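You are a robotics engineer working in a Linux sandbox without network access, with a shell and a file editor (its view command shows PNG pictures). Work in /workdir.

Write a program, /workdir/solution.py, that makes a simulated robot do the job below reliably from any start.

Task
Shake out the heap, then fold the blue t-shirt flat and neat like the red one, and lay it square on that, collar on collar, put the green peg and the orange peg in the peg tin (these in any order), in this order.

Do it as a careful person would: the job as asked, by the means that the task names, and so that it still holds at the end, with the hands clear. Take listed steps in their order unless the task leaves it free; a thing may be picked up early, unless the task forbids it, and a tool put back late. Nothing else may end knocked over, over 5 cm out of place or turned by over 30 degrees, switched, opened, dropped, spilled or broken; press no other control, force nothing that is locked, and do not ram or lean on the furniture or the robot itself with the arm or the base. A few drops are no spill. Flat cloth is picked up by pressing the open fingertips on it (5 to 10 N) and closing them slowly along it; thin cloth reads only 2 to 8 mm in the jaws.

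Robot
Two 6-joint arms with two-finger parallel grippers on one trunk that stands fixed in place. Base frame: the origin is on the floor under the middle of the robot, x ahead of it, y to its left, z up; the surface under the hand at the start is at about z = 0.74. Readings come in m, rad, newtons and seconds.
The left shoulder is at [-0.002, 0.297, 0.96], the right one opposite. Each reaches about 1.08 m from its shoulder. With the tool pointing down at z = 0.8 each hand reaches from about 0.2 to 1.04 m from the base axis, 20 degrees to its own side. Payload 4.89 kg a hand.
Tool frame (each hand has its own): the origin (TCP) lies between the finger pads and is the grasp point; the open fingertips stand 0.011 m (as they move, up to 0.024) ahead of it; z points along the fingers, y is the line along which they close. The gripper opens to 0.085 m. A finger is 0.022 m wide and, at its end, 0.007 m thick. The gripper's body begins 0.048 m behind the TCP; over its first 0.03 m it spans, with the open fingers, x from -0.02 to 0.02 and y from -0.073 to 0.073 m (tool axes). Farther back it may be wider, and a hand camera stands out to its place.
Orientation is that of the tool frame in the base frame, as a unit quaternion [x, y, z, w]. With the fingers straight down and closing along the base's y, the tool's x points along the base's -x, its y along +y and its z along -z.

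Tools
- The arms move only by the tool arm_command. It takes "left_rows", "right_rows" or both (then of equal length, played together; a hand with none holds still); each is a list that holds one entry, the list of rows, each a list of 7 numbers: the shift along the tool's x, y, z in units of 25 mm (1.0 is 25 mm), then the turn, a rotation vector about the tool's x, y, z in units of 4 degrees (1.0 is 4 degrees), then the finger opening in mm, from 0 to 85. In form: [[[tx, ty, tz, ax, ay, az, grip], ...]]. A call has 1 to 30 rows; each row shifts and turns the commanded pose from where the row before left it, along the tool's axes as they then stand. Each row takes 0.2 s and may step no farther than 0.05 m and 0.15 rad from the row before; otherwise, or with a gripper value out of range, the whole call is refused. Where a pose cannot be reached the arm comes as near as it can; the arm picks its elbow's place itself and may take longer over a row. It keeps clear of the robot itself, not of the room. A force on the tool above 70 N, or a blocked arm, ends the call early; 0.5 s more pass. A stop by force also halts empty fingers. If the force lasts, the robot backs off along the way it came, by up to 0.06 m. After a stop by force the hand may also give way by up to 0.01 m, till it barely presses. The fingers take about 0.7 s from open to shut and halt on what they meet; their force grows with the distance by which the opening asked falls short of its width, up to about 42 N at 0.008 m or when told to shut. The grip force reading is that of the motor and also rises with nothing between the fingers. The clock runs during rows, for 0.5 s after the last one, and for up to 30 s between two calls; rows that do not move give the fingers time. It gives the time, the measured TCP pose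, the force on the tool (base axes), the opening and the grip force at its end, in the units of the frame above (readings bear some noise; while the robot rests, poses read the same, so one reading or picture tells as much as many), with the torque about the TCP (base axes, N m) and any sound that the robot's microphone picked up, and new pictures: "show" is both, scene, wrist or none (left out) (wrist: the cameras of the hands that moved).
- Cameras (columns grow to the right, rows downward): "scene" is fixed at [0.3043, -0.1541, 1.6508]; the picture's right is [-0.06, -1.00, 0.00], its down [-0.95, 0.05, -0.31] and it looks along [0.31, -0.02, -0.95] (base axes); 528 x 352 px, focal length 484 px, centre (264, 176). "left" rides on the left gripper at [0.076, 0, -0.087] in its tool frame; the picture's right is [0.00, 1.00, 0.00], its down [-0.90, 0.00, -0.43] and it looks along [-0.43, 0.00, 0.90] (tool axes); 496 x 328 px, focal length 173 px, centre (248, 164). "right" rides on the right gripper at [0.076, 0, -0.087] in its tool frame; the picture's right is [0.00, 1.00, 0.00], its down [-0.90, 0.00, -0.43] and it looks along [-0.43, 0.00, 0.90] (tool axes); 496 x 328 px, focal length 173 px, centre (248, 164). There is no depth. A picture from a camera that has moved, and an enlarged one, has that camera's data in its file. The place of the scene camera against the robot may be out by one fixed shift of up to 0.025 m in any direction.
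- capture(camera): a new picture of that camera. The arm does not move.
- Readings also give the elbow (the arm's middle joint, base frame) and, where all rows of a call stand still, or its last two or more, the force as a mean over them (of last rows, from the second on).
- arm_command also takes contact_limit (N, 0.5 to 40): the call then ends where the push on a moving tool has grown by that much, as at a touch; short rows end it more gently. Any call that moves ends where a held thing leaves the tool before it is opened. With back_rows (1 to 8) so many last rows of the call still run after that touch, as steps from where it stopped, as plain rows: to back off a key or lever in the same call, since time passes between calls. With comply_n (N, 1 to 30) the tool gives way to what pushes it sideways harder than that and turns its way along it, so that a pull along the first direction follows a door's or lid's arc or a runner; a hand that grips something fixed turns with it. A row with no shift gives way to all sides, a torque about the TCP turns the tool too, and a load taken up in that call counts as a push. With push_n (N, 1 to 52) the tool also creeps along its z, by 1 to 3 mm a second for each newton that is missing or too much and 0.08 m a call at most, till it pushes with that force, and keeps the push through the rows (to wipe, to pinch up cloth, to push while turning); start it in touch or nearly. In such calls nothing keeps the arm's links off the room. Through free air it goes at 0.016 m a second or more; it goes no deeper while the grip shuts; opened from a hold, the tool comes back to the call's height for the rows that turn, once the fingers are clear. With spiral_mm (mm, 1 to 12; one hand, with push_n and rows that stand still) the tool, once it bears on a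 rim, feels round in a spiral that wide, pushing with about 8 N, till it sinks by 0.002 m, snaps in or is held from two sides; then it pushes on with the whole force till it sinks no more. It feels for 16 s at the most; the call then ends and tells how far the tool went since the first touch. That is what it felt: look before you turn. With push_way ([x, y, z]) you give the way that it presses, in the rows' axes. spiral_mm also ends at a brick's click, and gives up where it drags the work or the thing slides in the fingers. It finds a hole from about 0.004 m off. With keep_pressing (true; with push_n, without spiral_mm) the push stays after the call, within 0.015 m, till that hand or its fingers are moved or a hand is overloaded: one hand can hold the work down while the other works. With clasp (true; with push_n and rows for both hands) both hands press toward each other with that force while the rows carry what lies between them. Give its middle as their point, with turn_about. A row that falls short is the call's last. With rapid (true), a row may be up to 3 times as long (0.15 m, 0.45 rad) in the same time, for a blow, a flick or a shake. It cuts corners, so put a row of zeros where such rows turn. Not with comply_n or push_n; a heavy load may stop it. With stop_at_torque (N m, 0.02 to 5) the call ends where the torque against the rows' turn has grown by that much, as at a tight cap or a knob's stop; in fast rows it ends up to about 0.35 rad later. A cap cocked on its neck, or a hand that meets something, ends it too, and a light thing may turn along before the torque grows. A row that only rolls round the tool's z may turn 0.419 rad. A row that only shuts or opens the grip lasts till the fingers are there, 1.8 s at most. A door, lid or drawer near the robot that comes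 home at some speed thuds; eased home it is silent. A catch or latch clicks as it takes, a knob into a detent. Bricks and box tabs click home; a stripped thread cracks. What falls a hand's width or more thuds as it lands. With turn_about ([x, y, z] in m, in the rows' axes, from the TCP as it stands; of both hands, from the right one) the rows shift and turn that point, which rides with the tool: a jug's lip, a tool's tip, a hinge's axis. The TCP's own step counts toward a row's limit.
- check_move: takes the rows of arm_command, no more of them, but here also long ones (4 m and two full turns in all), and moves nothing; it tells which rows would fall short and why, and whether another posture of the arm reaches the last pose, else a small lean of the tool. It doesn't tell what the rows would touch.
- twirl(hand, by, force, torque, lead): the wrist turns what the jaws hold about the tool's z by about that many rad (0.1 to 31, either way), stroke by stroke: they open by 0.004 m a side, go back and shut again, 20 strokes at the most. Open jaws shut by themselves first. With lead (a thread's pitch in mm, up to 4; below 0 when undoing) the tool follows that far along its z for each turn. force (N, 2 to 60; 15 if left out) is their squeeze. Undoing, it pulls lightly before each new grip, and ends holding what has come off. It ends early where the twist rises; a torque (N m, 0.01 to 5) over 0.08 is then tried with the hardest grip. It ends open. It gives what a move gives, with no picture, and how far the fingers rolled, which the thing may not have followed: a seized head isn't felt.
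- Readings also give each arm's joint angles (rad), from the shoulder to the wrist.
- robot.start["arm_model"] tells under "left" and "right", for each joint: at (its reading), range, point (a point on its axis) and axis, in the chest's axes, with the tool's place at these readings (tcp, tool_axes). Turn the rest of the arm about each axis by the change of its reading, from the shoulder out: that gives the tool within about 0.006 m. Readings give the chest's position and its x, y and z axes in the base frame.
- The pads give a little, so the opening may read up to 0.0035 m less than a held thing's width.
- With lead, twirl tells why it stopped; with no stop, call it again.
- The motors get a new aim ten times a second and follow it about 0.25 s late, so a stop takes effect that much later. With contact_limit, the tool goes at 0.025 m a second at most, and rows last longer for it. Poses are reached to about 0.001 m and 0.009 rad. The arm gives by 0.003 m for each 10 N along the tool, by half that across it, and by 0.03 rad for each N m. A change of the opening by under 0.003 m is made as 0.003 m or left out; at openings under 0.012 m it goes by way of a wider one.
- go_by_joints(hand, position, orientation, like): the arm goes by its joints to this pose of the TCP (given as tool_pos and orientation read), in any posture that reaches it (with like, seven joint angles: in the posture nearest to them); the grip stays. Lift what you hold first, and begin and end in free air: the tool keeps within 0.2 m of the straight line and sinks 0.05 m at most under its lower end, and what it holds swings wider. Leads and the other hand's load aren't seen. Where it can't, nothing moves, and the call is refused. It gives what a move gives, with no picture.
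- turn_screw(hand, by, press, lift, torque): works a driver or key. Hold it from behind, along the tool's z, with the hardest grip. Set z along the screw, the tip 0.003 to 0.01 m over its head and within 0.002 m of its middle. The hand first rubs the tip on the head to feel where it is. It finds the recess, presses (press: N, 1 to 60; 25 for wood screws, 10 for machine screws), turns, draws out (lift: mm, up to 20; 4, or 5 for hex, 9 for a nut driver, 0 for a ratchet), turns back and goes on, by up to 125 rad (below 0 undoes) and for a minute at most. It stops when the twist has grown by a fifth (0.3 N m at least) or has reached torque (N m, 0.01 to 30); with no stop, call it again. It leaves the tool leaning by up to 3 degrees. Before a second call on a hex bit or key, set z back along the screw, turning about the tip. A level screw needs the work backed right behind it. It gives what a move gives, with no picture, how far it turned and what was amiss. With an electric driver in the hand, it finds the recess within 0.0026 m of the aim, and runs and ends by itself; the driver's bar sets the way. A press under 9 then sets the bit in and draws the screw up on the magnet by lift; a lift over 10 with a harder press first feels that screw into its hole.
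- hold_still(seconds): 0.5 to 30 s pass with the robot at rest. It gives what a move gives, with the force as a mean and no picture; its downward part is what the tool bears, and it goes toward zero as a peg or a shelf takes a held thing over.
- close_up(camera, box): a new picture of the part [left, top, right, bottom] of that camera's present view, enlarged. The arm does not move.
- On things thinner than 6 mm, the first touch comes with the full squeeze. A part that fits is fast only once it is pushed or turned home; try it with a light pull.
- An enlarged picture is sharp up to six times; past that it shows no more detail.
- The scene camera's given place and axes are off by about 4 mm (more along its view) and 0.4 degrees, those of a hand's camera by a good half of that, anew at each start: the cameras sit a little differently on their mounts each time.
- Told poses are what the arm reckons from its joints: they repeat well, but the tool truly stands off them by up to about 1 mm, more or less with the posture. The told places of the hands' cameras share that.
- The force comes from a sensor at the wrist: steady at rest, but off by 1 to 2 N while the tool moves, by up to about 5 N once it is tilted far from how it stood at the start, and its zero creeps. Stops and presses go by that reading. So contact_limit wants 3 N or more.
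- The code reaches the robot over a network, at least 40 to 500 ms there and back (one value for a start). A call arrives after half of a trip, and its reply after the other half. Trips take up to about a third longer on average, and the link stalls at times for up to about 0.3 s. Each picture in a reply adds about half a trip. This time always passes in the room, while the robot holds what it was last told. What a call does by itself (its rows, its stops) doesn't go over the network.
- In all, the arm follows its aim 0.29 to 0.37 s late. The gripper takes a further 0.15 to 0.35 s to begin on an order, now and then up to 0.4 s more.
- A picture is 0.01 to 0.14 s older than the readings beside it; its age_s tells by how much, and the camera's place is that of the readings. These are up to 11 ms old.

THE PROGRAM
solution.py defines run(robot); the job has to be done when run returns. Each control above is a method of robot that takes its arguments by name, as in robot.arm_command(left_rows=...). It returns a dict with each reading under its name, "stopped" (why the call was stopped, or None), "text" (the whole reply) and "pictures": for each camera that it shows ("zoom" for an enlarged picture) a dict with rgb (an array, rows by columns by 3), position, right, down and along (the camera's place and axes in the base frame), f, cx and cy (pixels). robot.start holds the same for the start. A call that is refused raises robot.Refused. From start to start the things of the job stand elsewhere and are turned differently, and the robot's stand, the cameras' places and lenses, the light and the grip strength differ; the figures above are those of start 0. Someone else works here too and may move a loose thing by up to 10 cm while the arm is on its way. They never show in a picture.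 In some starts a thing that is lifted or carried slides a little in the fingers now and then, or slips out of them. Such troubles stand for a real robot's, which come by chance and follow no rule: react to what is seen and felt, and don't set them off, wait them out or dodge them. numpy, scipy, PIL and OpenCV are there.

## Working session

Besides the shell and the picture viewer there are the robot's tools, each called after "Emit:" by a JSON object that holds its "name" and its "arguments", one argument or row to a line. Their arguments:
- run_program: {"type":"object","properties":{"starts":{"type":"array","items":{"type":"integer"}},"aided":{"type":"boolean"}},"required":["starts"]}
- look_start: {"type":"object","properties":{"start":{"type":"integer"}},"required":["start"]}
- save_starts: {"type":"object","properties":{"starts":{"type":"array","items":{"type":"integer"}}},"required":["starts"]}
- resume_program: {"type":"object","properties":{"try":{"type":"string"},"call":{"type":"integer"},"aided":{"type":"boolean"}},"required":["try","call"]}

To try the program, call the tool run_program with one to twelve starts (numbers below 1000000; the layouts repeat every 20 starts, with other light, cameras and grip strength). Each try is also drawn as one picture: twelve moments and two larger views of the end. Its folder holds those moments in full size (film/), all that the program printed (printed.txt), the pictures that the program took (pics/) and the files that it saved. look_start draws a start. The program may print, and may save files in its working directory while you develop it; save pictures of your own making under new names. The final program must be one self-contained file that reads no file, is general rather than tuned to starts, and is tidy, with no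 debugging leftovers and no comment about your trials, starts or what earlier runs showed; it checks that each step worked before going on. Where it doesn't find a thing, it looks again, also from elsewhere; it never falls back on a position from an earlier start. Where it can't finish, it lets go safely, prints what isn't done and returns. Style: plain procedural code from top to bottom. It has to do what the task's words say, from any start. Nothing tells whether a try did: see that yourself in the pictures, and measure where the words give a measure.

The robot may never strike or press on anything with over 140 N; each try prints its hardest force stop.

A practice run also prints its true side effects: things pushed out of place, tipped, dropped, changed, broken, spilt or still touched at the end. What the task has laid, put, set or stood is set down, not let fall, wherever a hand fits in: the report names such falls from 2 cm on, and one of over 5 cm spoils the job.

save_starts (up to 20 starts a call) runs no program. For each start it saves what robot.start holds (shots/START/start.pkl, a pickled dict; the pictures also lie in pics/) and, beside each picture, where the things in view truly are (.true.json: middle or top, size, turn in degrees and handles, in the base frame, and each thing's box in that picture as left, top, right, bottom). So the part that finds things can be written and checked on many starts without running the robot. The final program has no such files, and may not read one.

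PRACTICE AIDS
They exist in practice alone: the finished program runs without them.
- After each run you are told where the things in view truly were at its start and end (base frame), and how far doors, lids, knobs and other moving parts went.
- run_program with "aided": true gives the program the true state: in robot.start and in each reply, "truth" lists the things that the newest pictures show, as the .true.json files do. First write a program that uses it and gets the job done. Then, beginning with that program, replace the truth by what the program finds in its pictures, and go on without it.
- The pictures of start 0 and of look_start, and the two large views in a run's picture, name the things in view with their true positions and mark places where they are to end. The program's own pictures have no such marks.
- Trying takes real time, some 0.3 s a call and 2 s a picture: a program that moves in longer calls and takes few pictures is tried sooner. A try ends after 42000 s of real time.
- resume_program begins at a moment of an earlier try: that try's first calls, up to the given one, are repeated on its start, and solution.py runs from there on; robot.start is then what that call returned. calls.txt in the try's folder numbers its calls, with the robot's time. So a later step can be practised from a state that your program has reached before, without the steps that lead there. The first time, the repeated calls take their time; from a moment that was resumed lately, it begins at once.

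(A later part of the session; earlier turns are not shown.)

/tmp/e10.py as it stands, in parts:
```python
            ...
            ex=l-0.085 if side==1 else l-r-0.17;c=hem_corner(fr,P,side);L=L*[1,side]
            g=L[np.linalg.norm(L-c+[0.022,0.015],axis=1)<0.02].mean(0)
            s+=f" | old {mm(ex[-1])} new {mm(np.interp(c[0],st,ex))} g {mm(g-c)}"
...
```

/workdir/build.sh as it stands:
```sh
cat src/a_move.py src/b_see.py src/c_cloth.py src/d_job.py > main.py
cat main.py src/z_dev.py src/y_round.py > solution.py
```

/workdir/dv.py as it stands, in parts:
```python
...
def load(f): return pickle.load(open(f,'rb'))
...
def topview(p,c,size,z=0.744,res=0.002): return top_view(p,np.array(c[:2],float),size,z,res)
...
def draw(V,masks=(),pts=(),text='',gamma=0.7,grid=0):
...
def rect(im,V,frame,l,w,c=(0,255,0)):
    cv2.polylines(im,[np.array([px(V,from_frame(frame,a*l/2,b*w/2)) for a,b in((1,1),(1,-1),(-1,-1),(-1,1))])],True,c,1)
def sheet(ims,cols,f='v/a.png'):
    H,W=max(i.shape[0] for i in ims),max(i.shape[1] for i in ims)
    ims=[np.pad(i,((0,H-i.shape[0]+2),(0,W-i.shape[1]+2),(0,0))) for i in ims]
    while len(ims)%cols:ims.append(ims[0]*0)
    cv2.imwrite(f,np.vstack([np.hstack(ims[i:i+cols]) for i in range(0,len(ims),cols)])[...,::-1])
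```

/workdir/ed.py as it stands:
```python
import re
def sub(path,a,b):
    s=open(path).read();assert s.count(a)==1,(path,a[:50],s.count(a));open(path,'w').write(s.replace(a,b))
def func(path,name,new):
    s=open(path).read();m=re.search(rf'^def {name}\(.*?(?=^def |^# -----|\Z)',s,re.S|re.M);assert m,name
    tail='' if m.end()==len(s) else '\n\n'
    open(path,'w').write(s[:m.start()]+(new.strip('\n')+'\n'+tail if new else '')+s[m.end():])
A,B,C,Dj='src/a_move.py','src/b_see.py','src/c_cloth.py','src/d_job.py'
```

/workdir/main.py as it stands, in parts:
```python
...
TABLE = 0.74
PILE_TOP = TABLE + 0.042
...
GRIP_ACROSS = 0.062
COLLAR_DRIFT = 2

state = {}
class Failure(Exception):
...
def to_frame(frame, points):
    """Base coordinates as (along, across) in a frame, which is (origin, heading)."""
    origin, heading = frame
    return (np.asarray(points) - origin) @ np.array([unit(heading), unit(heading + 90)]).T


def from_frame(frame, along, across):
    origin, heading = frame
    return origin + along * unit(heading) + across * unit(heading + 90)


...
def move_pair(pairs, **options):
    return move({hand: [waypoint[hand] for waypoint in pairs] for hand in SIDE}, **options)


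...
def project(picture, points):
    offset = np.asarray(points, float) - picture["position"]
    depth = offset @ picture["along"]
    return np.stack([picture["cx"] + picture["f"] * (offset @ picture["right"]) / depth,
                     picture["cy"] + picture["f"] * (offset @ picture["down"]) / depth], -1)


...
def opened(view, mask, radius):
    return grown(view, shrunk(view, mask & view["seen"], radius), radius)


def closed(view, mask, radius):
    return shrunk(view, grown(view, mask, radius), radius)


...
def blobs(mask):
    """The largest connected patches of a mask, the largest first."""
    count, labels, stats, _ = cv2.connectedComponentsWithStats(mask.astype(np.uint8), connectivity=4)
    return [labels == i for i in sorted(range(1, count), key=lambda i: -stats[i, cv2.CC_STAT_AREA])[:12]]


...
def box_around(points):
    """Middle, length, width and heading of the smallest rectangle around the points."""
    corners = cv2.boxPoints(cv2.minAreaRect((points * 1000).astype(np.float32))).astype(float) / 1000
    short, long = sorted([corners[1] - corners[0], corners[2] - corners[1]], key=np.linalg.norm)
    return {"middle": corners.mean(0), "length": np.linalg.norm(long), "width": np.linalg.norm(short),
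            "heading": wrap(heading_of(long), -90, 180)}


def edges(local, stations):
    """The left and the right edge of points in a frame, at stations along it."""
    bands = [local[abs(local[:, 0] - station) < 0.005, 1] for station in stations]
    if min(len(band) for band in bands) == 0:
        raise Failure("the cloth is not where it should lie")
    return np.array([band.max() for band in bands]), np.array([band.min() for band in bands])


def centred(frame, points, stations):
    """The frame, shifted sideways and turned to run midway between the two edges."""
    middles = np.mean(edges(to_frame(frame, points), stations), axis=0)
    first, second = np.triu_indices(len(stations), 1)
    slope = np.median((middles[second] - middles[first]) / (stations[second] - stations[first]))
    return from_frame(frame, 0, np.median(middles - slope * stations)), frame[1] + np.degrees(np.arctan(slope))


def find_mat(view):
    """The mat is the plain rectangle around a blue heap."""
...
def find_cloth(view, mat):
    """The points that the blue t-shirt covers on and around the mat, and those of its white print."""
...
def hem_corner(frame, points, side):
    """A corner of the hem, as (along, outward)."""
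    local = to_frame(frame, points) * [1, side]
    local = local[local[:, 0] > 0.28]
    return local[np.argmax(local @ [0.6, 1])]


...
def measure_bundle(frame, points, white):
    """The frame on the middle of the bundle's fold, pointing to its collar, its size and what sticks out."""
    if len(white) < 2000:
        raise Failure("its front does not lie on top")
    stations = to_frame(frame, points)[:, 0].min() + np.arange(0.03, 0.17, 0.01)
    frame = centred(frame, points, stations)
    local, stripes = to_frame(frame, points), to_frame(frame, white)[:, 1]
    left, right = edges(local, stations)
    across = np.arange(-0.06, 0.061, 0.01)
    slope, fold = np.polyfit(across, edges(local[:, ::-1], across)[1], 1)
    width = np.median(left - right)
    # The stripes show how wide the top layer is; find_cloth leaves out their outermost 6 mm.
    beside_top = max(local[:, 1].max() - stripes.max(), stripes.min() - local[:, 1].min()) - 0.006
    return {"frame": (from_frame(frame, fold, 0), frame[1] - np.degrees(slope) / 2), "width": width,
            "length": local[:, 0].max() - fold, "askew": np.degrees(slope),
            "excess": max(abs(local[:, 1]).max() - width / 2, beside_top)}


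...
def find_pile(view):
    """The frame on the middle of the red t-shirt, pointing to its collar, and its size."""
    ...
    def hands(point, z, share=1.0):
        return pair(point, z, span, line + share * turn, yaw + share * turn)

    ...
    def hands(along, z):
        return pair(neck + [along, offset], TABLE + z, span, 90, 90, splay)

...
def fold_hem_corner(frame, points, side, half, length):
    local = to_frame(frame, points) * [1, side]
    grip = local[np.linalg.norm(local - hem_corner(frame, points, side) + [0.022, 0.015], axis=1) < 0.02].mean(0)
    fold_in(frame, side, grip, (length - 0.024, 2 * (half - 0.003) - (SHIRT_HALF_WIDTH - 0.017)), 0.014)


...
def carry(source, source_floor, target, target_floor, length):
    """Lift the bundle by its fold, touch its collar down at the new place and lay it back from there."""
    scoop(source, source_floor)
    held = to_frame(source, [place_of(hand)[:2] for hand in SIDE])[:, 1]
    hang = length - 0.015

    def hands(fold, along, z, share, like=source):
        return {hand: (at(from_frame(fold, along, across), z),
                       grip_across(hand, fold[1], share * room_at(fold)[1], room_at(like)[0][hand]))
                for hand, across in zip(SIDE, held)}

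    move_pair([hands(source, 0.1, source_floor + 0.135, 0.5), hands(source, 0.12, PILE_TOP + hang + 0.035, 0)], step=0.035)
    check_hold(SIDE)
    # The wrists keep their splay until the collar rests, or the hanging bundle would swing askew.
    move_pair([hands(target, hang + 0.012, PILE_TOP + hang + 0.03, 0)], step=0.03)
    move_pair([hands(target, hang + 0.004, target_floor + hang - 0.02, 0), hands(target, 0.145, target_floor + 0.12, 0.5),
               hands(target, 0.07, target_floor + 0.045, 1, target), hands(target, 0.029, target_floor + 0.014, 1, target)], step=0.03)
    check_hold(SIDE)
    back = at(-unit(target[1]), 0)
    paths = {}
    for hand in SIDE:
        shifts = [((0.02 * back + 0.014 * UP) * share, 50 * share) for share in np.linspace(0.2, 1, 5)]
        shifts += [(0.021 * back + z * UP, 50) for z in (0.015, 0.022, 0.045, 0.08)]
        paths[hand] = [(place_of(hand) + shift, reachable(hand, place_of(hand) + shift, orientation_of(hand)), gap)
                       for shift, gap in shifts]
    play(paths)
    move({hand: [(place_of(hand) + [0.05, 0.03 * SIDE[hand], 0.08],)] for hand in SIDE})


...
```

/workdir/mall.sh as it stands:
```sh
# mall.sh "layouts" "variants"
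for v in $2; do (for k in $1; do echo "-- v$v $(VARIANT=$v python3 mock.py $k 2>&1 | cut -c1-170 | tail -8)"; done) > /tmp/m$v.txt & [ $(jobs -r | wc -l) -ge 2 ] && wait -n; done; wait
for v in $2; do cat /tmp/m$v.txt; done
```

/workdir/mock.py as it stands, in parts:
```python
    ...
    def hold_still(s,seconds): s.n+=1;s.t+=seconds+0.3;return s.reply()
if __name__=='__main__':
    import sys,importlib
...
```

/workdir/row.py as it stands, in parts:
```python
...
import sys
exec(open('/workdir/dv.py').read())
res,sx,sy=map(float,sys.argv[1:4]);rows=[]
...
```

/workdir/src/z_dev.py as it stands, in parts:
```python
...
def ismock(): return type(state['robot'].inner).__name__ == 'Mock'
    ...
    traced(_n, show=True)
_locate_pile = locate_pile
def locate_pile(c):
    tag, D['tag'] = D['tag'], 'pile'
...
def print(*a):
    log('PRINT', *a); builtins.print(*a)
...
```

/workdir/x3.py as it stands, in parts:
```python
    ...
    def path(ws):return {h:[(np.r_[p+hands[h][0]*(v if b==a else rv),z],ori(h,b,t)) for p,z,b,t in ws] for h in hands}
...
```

```bash
cd /workdir; cat > /tmp/ed4.py <<'E'
exec(open('ed.py').read())
sub(C,"local[np.linalg.norm(local - hem_corner(frame, points, side) + [0.022, 0.015], axis=1) < 0.02].mean(0)","local[np.linalg.norm(local - hem_corner(frame, points, side), axis=1) < 0.043].mean(0)")
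sub('src/z_dev.py',"_locate_pile = locate_pile\n","_mb = measure_bundle\ndef measure_bundle(f, p, w): return _mb(f, p, p if ismock() else w)\n_locate_pile = locate_pile\n")
E
python3 /tmp/ed4.py; sh build.sh; sed -i 's/g=L\[np.linalg.norm(L-c+\[0.022,0.015\],axis=1)<0.02\]/g=L[np.linalg.norm(L-c,axis=1)<0.043]/' /tmp/e10.py; python3 /tmp/e10.py | tail -20 | grep -o "g \[[^]]*\]" | tr '\n' ' '; echo; bash mall.sh "4 7 12" "0"; cp main.py solution.py; python3 -m pyflakes solution.py 2>&1 | head; awk 'length>130' solution.py | wc -l; wc -l solution.py; rm -rf src_r9; cp -r src src_r9
```

```text
g [ -7 -21] g [-13 -21] g [-16 -19] g [-14 -20] g [-17 -18] g [-12 -21] g [-15 -18] g [ -8 -23] g [ -5 -23] g [ -5 -23] g [-16 -19] g [-11 -22] g [ -9 -21] g [-11 -22] g [ -4 -24] g [ -9 -22] g [ -6 -23] g [-11 -21] g [ -5 -24] g [ -8 -23] g [-15 -18] g [ -4 -23] g [-16 -17] g [ -2 -25] g [-14 -19] g [-10 -23] g [ -2 -23] g [-10 -22] g [ -3 -23] g [ -4 -23] g [ -3 -24] g [ -7 -23] g [-15 -19] g [ -7 -24] g [ -4 -23] g [-14 -19] 
-- v0 ===== 4
flat at 102.2
Done: folding and stacking the blue t-shirt.
test over
time 205 calls 81 (np.float64(0.033), 'left', 4, array([0.346, 0.091, 0.871]), 'carry')
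-- v0 ===== 7
flat at 78.7
Done: folding and stacking the blue t-shirt.
test over
time 181 calls 73 (np.float64(0.026), 'left', 4, array([0.302, 0.1  , 0.873]), 'carry')
-- v0 ===== 12
flat at 78.5
Done: folding and stacking the blue t-shirt.
test over
time 181 calls 73 (np.float64(0.015), 'left', 4, array([0.337, 0.112, 0.871]), 'carry')
python3.13: No module named pyflakes
1
1013 solution.py
```

```bash
cd /workdir; cat > /tmp/ed5.py <<'E'
exec(open('ed.py').read())
sub(C,"    grip = local[np.linalg.norm(local - hem_corner(frame, points, side), axis=1) < 0.043].mean(0)\n",
"""    distance = np.linalg.norm(local - hem_corner(frame, points, side) + [0.022, 0.015], axis=1)
    grip = local[distance < distance.min() + 0.018].mean(0)
""")
E
python3 /tmp/ed5.py; sh build.sh; bash mall.sh "4" "0"; cp main.py solution.py; awk 'length>125' solution.py; rm -rf src_r9; cp -r src src_r9
```

```text
-- v0 ===== 4
flat at 102.2
Done: folding and stacking the blue t-shirt.
test over
time 205 calls 81 (np.float64(0.033), 'left', 4, array([0.346, 0.091, 0.871]), 'carry')
               hands(target, 0.07, target_floor + 0.045, 1, target), hands(target, 0.029, target_floor + 0.014, 1, target)], step=0.03)
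    carry(bundle["frame"], TABLE, (from_frame(pile["frame"], -length / 2, 0), pile["frame"][1] - COLLAR_DRIFT), PILE_TOP, length)
        peg = search(lambda view: find_peg(view, colour, mat, tin), f"the {colour} peg", around, size, TABLE + 0.012, 0.3, 0.001)
```

Emit:
{"name": "run_program", "arguments": {
  "starts": [364,365,368,372]
}}

```text
start 364: the program ran to its end; ended at 361 s after 112 calls; force stops 0; side effects: none; picture: runs/021_start364/film.png
truly, at the start (base frame, m): blue t-shirt middle [0.577, -0.381, 0.773], its own corners (two of the hem, then the upper outer ends) [[0.649, -0.374, 0.741], [0.59, -0.386, 0.741], [0.525, -0.285, 0.741], [0.621, -0.461, 0.741]], the middle of its top edge [0.504, -0.377, 0.742], 19% lying open; green peg middle [0.664, -0.085, 0.748], turned 9.0 degrees; peg tin top [0.655, 0.085, 0.744], turned -90.0 degrees; orange peg middle [0.656, -0.033, 0.748], turned 11.0 degrees; folded red t-shirt middle [0.461, 0.009, 0.771], turned -89.0 degrees; peg tin middle [0.655, 0.085, 0.757], turned -90.0 degrees; folded cream t-shirt middle [0.471, 0.013, 0.75], turned -91.0 degrees; blue rag middle [0.717, 0.292, 0.841], its own corners [[0.83, 0.203, 0.841], [0.808, 0.399, 0.841], [0.611, 0.378, 0.841], [0.633, 0.182, 0.841]], 100% lying open; spice mill leaflet middle [0.47, 0.375, 0.84], turned -90.0 degrees; filter lid middle [0.62, -0.763, 0.855], turned -90.0 degrees; bean jug middle [0.904, 0.278, 0.896], turned -70.0 degrees; wicker basket middle [0.866, 0.005, 0.77], turned -85.0 degrees; drip filter middle [0.62, -0.763, 0.823], turned -90.0 degrees
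truly, at the end (base frame, m): blue t-shirt middle [0.454, 0.007, 0.796], its own corners (two of the hem, then the upper outer ends) [[0.541, 0.032, 0.788], [0.546, -0.019, 0.793], [0.462, 0.018, 0.787], [0.489, -0.006, 0.798]], the middle of its top edge [0.559, 0.009, 0.783], 27% lying open; green peg middle [0.661, 0.09, 0.752], turned 89.0 degrees; peg tin top [0.655, 0.085, 0.744], turned -90.0 degrees; orange peg middle [0.643, 0.087, 0.752], turned 85.0 degrees; peg tin middle [0.655, 0.085, 0.757], turned -90.0 degrees; wicker basket middle [0.866, 0.005, 0.77], turned -85.0 degrees; blue rag middle [0.717, 0.292, 0.841], its own corners [[0.83, 0.203, 0.841], [0.808, 0.399, 0.841], [0.611, 0.378, 0.841], [0.633, 0.182, 0.841]], 100% lying open; spice mill leaflet middle [0.47, 0.375, 0.84], turned -90.0 degrees; folded red t-shirt middle [0.461, 0.009, 0.771], turned -89.0 degrees; bean jug middle [0.904, 0.278, 0.896], turned -70.0 degrees; folded cream t-shirt middle [0.471, 0.013, 0.75], turned -91.0 degrees; crust dish middle [0.92, 0.6, 0.852], turned 90.0 degrees
Done: folding and stacking the blue t-shirt.
Done: putting the green peg in the tin.
Done: putting the orange peg in the tin.

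start 365: the program ran to its end; ended at 315 s after 112 calls; force stops 0; side effects: none; picture: runs/021_start365/film.png
truly, at the start (base frame, m): blue t-shirt middle [0.527, -0.381, 0.773], its own corners (two of the hem, then the upper outer ends) [[0.599, -0.374, 0.741], [0.54, -0.386, 0.741], [0.474, -0.285, 0.741], [0.571, -0.462, 0.741]], the middle of its top edge [0.454, -0.377, 0.742], 19% lying open; green peg middle [0.625, -0.066, 0.748], turned -31.0 degrees; peg tin top [0.605, 0.085, 0.744], turned -90.0 degrees; orange peg middle [0.62, 0.003, 0.748], turned 2.0 degrees; coffee tray leaflet middle [0.899, -0.385, 0.873], turned -90.0 degrees; blue rag middle [0.667, 0.292, 0.841], its own corners [[0.78, 0.203, 0.841], [0.758, 0.399, 0.841], [0.561, 0.378, 0.841], [0.583, 0.182, 0.841]], 100% lying open; peg tin middle [0.605, 0.085, 0.757], turned -90.0 degrees; filter lid middle [0.57, -0.763, 0.855], turned -90.0 degrees; folded red t-shirt middle [0.406, 0.001, 0.771], turned -94.0 degrees; drip filter middle [0.57, -0.763, 0.823], turned -90.0 degrees; folded cream t-shirt middle [0.416, 0.001, 0.75], turned -96.0 degrees; spice mill leaflet middle [0.42, 0.375, 0.84], turned -90.0 degrees; bean jug middle [0.854, 0.278, 0.896], turned -70.0 degrees; enamel cup middle [0.561, -0.76, 0.775], turned 160.0 degrees; wicker basket middle [0.783, 0.004, 0.77], turned -92.0 degrees
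truly, at the end (base frame, m): blue t-shirt middle [0.395, -0.002, 0.796], its own corners (two of the hem, then the upper outer ends) [[0.463, 0.009, 0.799], [0.437, -0.028, 0.8], [0.425, 0.039, 0.798], [0.454, -0.044, 0.801]], the middle of its top edge [0.504, -0.019, 0.783], 27% lying open; green peg middle [0.618, 0.085, 0.752], turned 92.0 degrees; peg tin top [0.606, 0.086, 0.744], turned -91.0 degrees; orange peg middle [0.597, 0.083, 0.752], turned 86.0 degrees; wicker basket middle [0.783, 0.004, 0.77], turned -92.0 degrees; peg tin middle [0.606, 0.086, 0.757], turned -91.0 degrees; blue rag middle [0.667, 0.292, 0.841], its own corners [[0.78, 0.203, 0.841], [0.758, 0.399, 0.841], [0.561, 0.378, 0.841], [0.583, 0.182, 0.841]], 100% lying open; spice mill leaflet middle [0.42, 0.375, 0.84], turned -90.0 degrees; bean jug middle [0.854, 0.278, 0.896], turned -70.0 degrees; folded red t-shirt middle [0.406, 0.001, 0.771], turned -94.0 degrees; folded cream t-shirt middle [0.416, 0.001, 0.75], turned -96.0 degrees; crust dish middle [0.87, 0.6, 0.852], turned 90.0 degrees
Done: folding and stacking the blue t-shirt.
Done: putting the green peg in the tin.
Done: putting the orange peg in the tin.

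start 368: the program ran to its end; ended at 327 s after 112 calls; force stops 0; side effects: none; picture: runs/021_start368/film.png
truly, at the start (base frame, m): blue t-shirt middle [0.527, -0.431, 0.773], its own corners (two of the hem, then the upper outer ends) [[0.599, -0.424, 0.741], [0.54, -0.436, 0.741], [0.475, -0.335, 0.741], [0.571, -0.511, 0.741]], the middle of its top edge [0.454, -0.427, 0.742], 19% lying open; green peg middle [0.611, -0.108, 0.748], turned 5.0 degrees; peg tin top [0.605, 0.035, 0.744], turned -90.0 degrees; orange peg middle [0.61, -0.048, 0.748], turned 10.0 degrees; peg tin middle [0.605, 0.035, 0.757], turned -90.0 degrees; blue rag middle [0.667, 0.242, 0.841], its own corners [[0.78, 0.153, 0.841], [0.758, 0.349, 0.841], [0.561, 0.328, 0.841], [0.583, 0.132, 0.841]], 100% lying open; folded red t-shirt middle [0.42, -0.02, 0.771], turned -89.0 degrees; folded cream t-shirt middle [0.43, -0.015, 0.75], turned -91.0 degrees; spice mill leaflet middle [0.42, 0.325, 0.84], turned -90.0 degrees; bean jug middle [0.854, 0.228, 0.896], turned -70.0 degrees; wicker basket middle [0.802, -0.055, 0.77], turned -76.0 degrees; filter lid middle [0.57, -0.813, 0.855], turned -90.0 degrees; drip filter middle [0.57, -0.813, 0.823], turned -90.0 degrees
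truly, at the end (base frame, m): blue t-shirt middle [0.408, -0.027, 0.795], its own corners (two of the hem, then the upper outer ends) [[0.49, -0.013, 0.8], [0.457, -0.048, 0.794], [0.453, -0.007, 0.796], [0.448, -0.067, 0.8]], the middle of its top edge [0.516, -0.021, 0.783], 27% lying open; green peg middle [0.619, 0.03, 0.752], turned 87.0 degrees; peg tin top [0.604, 0.035, 0.744], turned -89.0 degrees; orange peg middle [0.597, 0.03, 0.752], turned 89.0 degrees; peg tin middle [0.604, 0.035, 0.757], turned -89.0 degrees; wicker basket middle [0.802, -0.055, 0.77], turned -76.0 degrees; blue rag middle [0.667, 0.242, 0.841], its own corners [[0.78, 0.153, 0.841], [0.758, 0.349, 0.841], [0.561, 0.328, 0.841], [0.583, 0.132, 0.841]], 100% lying open; spice mill leaflet middle [0.42, 0.325, 0.84], turned -90.0 degrees; folded red t-shirt middle [0.42, -0.02, 0.771], turned -89.0 degrees; folded cream t-shirt middle [0.43, -0.015, 0.75], turned -91.0 degrees; bean jug middle [0.854, 0.228, 0.896], turned -70.0 degrees; crust dish middle [0.87, 0.55, 0.852], turned 90.0 degrees
Done: folding and stacking the blue t-shirt.
Done: putting the green peg in the tin.
Done: putting the orange peg in the tin.

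start 372: the program ran to its end; ended at 264 s after 98 calls; force stops 0; side effects: none; picture: runs/021_start372/film.png
truly, at the start (base frame, m): blue t-shirt middle [0.583, -0.369, 0.773], its own corners (two of the hem, then the upper outer ends) [[0.511, -0.376, 0.741], [0.571, -0.363, 0.741], [0.636, -0.464, 0.741], [0.54, -0.288, 0.741]], the middle of its top edge [0.656, -0.373, 0.742], 19% lying open; green peg middle [0.65, -0.067, 0.748], turned 11.0 degrees; peg tin top [0.655, 0.085, 0.744], turned -90.0 degrees; orange peg middle [0.655, -0.013, 0.748], turned 15.0 degrees; folded red t-shirt middle [0.457, 0.037, 0.771], turned -86.0 degrees; filter lid middle [0.62, -0.763, 0.855], turned -90.0 degrees; peg tin middle [0.655, 0.085, 0.757], turned -90.0 degrees; folded cream t-shirt middle [0.469, 0.043, 0.75], turned -89.0 degrees; blue rag middle [0.717, 0.292, 0.841], its own corners [[0.83, 0.203, 0.841], [0.808, 0.399, 0.841], [0.611, 0.378, 0.841], [0.633, 0.182, 0.841]], 100% lying open; drip filter middle [0.62, -0.763, 0.823], turned -90.0 degrees; spice mill leaflet middle [0.47, 0.375, 0.84], turned -90.0 degrees; enamel cup middle [0.611, -0.759, 0.775], turned 160.0 degrees; wicker basket middle [0.812, 0.012, 0.77], turned -91.0 degrees; bean jug middle [0.904, 0.278, 0.896], turned -70.0 degrees; walnut tray middle [0.515, -0.815, 0.749], turned -90.0 degrees; sugar lid middle [0.62, -0.867, 0.794], turned -90.0 degrees
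truly, at the end (base frame, m): blue t-shirt middle [0.439, 0.034, 0.794], its own corners (two of the hem, then the upper outer ends) [[0.51, 0.074, 0.794], [0.503, 0.004, 0.792], [0.473, 0.075, 0.796], [0.493, -0.013, 0.798]], the middle of its top edge [0.555, 0.043, 0.784], 28% lying open; green peg middle [0.666, 0.089, 0.752], turned 92.0 degrees; peg tin top [0.655, 0.086, 0.744], turned -91.0 degrees; orange peg middle [0.647, 0.088, 0.752], turned 90.0 degrees; wicker basket middle [0.812, 0.012, 0.77], turned -91.0 degrees; peg tin middle [0.655, 0.086, 0.757], turned -91.0 degrees; blue rag middle [0.717, 0.292, 0.841], its own corners [[0.83, 0.203, 0.841], [0.808, 0.399, 0.841], [0.611, 0.378, 0.841], [0.633, 0.182, 0.841]], 100% lying open; spice mill leaflet middle [0.47, 0.375, 0.84], turned -90.0 degrees; folded red t-shirt middle [0.457, 0.037, 0.771], turned -86.0 degrees; bean jug middle [0.904, 0.278, 0.896], turned -70.0 degrees; folded cream t-shirt middle [0.469, 0.043, 0.75], turned -89.0 degrees; crust dish middle [0.92, 0.6, 0.852], turned 90.0 degrees
Done: folding and stacking the blue t-shirt.
Done: putting the green peg in the tin.
Done: putting the orange peg in the tin.
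```

```bash
cd /workdir; ls runs/021_start372 runs/021_start372/film; cat > judge.py <<'E'
"""python3 judge.py run_dir... : bundle and stacked views of unaided tries, with measures"""
import sys, json, os
exec(open('/workdir/dv.py').read())
mm=lambda a:np.round(np.array(a)*1000).astype(int)
def pic(f):
    p={k:np.array(v) for k,v in json.load(open(f[:-3]+'json')).items()};p['rgb']=cv2.imread(f)[...,::-1];p['name']=os.path.basename(f)[:3];return p
def aim(p,z): return (p['position']+(lambda d:d*(z-p['position'][2])/d[2])(p['along']+p['right']*(p['rgb'].shape[1]/2-p['cx'])/p['f']+p['down']*(p['rgb'].shape[0]/2-p['cy'])/p['f']))[:2]
if __name__=='__main__':
  ims=[]
  for d in sys.argv[1:]:
    Z=[pic(f) for f in sorted(glob.glob(d+'/pics/*zoom.png'))]
    M=find_mat(topview(Z[0],(0.52,-0.37),(0.8,0.92),TABLE,0.003));pile=None;half=None;end=None
    for p in Z[1:]:
        h=p['position'][2];c=aim(p,0.78)
        if abs(h-(PILE_TOP-0.007+0.36))<0.012 and c[1]>-0.2:
            pile=find_pile(topview(p,c,(0.36,0.4),PILE_TOP-0.007,0.0015)) or pile
        elif abs(h-(TABLE+0.458))<0.012 and c[1]<-0.2: half=p
        elif abs(h-(PILE_TOP+0.432))<0.012 and c[1]>-0.2: end=p
    tag=d.split('start')[-1].strip('/')
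    if half is not None:
        c=box_around(find_cloth(topview(half,aim(half,0.758),(0.38,0.36),0.758,0.0015),M)[0])['middle']
        ims.append(draw(topview(half,c,(0.3,0.28),0.758,0.001),text=tag+' bundle',gamma=0.6))
    if end is None: print(tag,'no end');continue
    F=pile['frame'];V=topview(end,F[0],(0.36,0.4),PILE_TOP+0.012,0.0015)
    P=V['xy'][blobs(opened(V,closed(V,V['warm']<M['warm']-0.85,0.012),0.004))[0]];L=to_frame(F,P)
    st=L[:,0].max()-np.arange(0.04,0.18,0.01);C=centred(F,P,st);K=to_frame(C,P);a,b=edges(K,st)
    print(tag,'red',mm([pile['length'],pile['width']]),'| beyond red: collar',mm(L[:,0].max()-pile['length']/2),'left',mm(L[:,1].max()-pile['width']/2),'right',mm(-L[:,1].min()-pile['width']/2),
          '| width',mm(np.median(a-b)),'sticks out',mm(abs(K[:,1]).max()-np.median(a-b)/2),'turn',round(C[1]-F[1]))
    V=topview(end,F[0],(0.3,0.28),0.80,0.001);im=draw(V,text=tag+' stacked',gamma=0.6);rect(im,V,F,pile['length'],pile['width']);ims.append(im)
  sheet(ims,min(6,len(ims)) if len(ims)!=8 else 4)
E
python3 judge.py runs/021_start*
```

```text
runs/021_start372:
calls.txt
film
film.png
pics
printed.txt
solution.py

runs/021_start372/film:
00_0s.png
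01_23s.png
02_36s.png
03_57s.png
04_79s.png
05_93s.png
06_117s.png
07_134s.png
08_164s.png
09_206s.png
10_232s.png
11_264s.png
364 red [213 170] | beyond red: collar 2 left 12 right 9 | width 175 sticks out 8 turn 1
365 red [211 171] | beyond red: collar 6 left 5 right 14 | width 175 sticks out 8 turn -1
368 red [216 174] | beyond red: collar 4 left 1 right 22 | width 184 sticks out 8 turn -3
372 red [215 172] | beyond red: collar 1 left 8 right 12 | width 179 sticks out 6 turn -1
```

View /workdir/v/a.png

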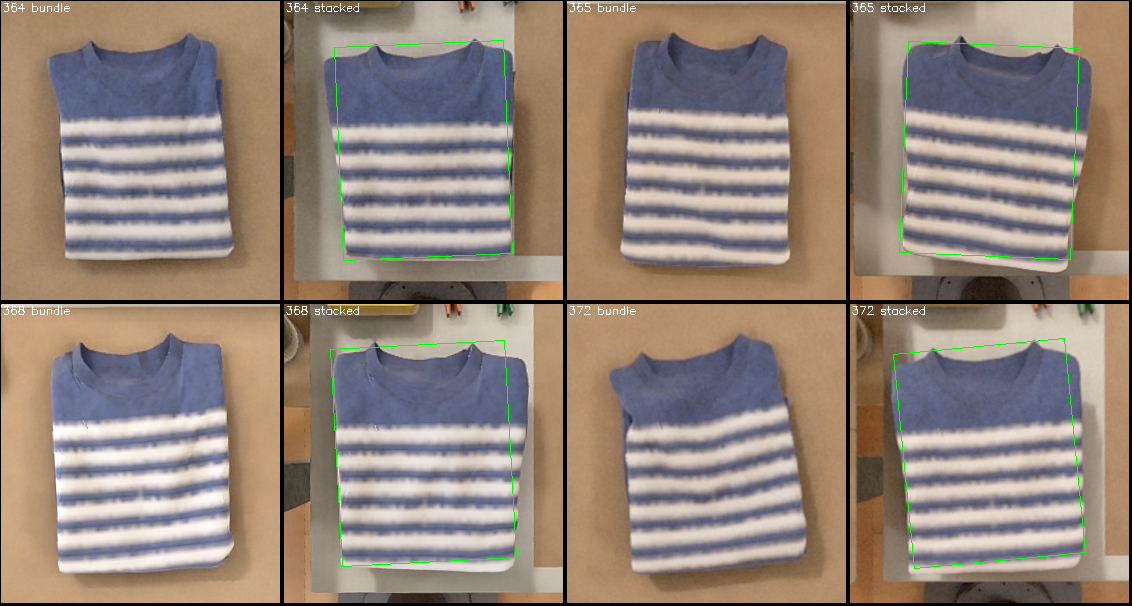

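View /workdir/runs/021_start365/film.png

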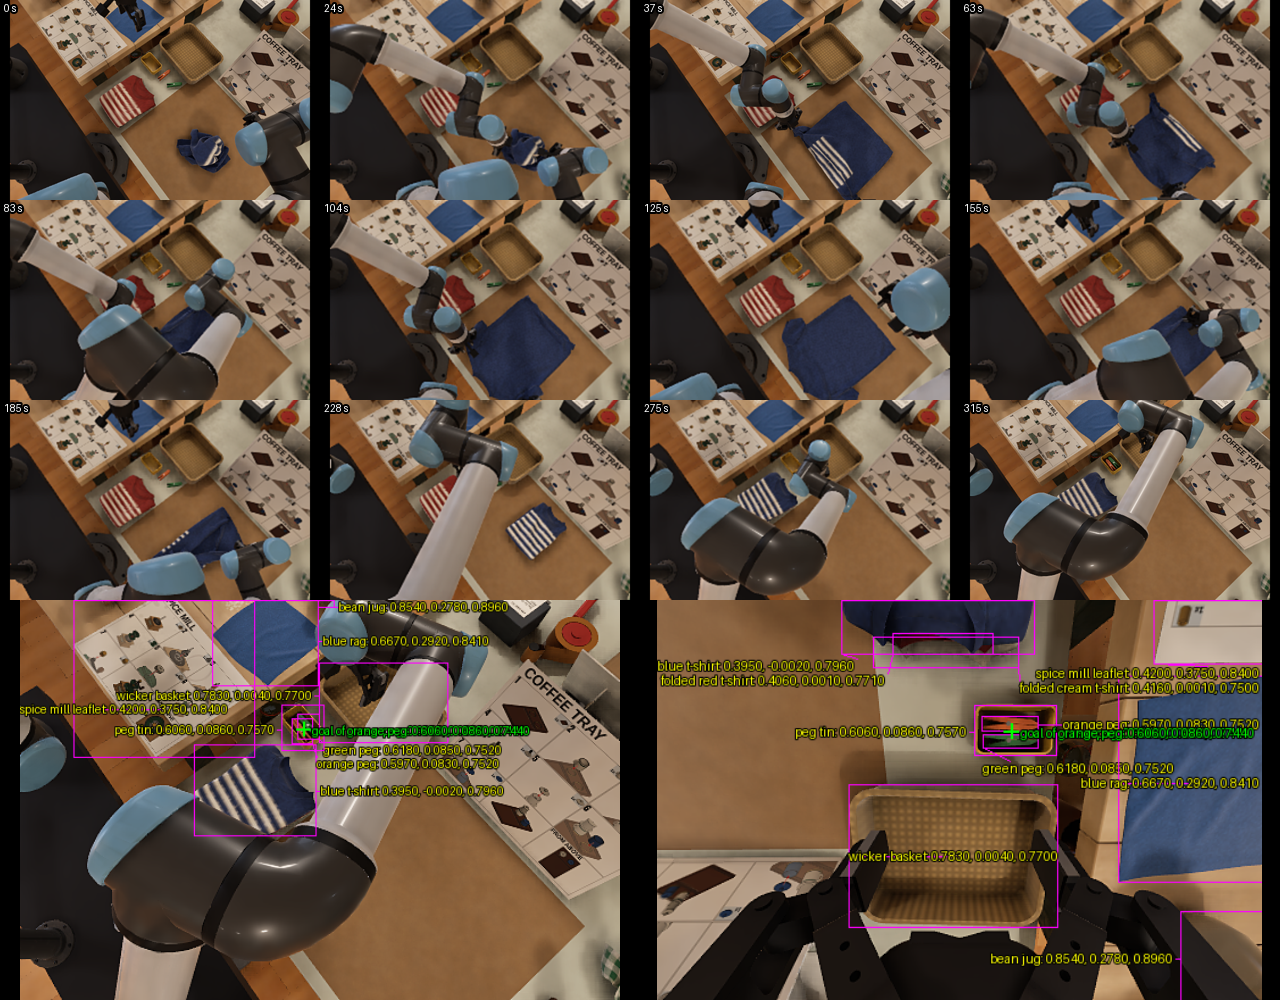

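```bash
cd /workdir; cat > /tmp/ed6.py <<'E'
exec(open('ed.py').read())
sub(A,"COLLAR_DRIFT = 2\n","COLLAR_DRIFT = 1\n")
sub(C,'''    move_pair([hands(target, hang + 0.004, target_floor + hang - 0.02, 0), hands(target, 0.145, target_floor + 0.12, 0.5),
               hands(target, 0.07, target_floor + 0.045, 1, target), hands(target, 0.029, target_floor + 0.014, 1, target)], step=0.03)
''','''    move_pair([hands(target, hang + 0.004, target_floor + hang - 0.02, 0),
               hands(target, 0.145, target_floor + 0.12, 0.5),
               hands(target, 0.07, target_floor + 0.045, 1, target),
               hands(target, 0.029, target_floor + 0.014, 1, target)], step=0.03)
''')
sub(Dj,'''    carry(bundle["frame"], TABLE, (from_frame(pile["frame"], -length / 2, 0), pile["frame"][1] - COLLAR_DRIFT), PILE_TOP, length)
''','''    fold = (from_frame(pile["frame"], -length / 2, 0), pile["frame"][1] - COLLAR_DRIFT)
    carry(bundle["frame"], TABLE, fold, PILE_TOP, length)
''')
sub(Dj,'''f"the {colour} peg", around, size, TABLE + 0.012, 0.3, 0.001)''','''f"the {colour} peg",
                     around, size, TABLE + 0.012, 0.3, 0.001)''')
E
python3 /tmp/ed6.py; sh build.sh; bash mall.sh "3" "0"; cp main.py solution.py; rm -rf src_r9; cp -r src src_r9
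```

```text
-- v0 ===== 3
flat at 101.40000000000002
Done: folding and stacking the blue t-shirt.
test over
time 203 calls 81 (np.float64(0.042), 'left', 4, array([0.254, 0.135, 0.877]), 'carry')
```

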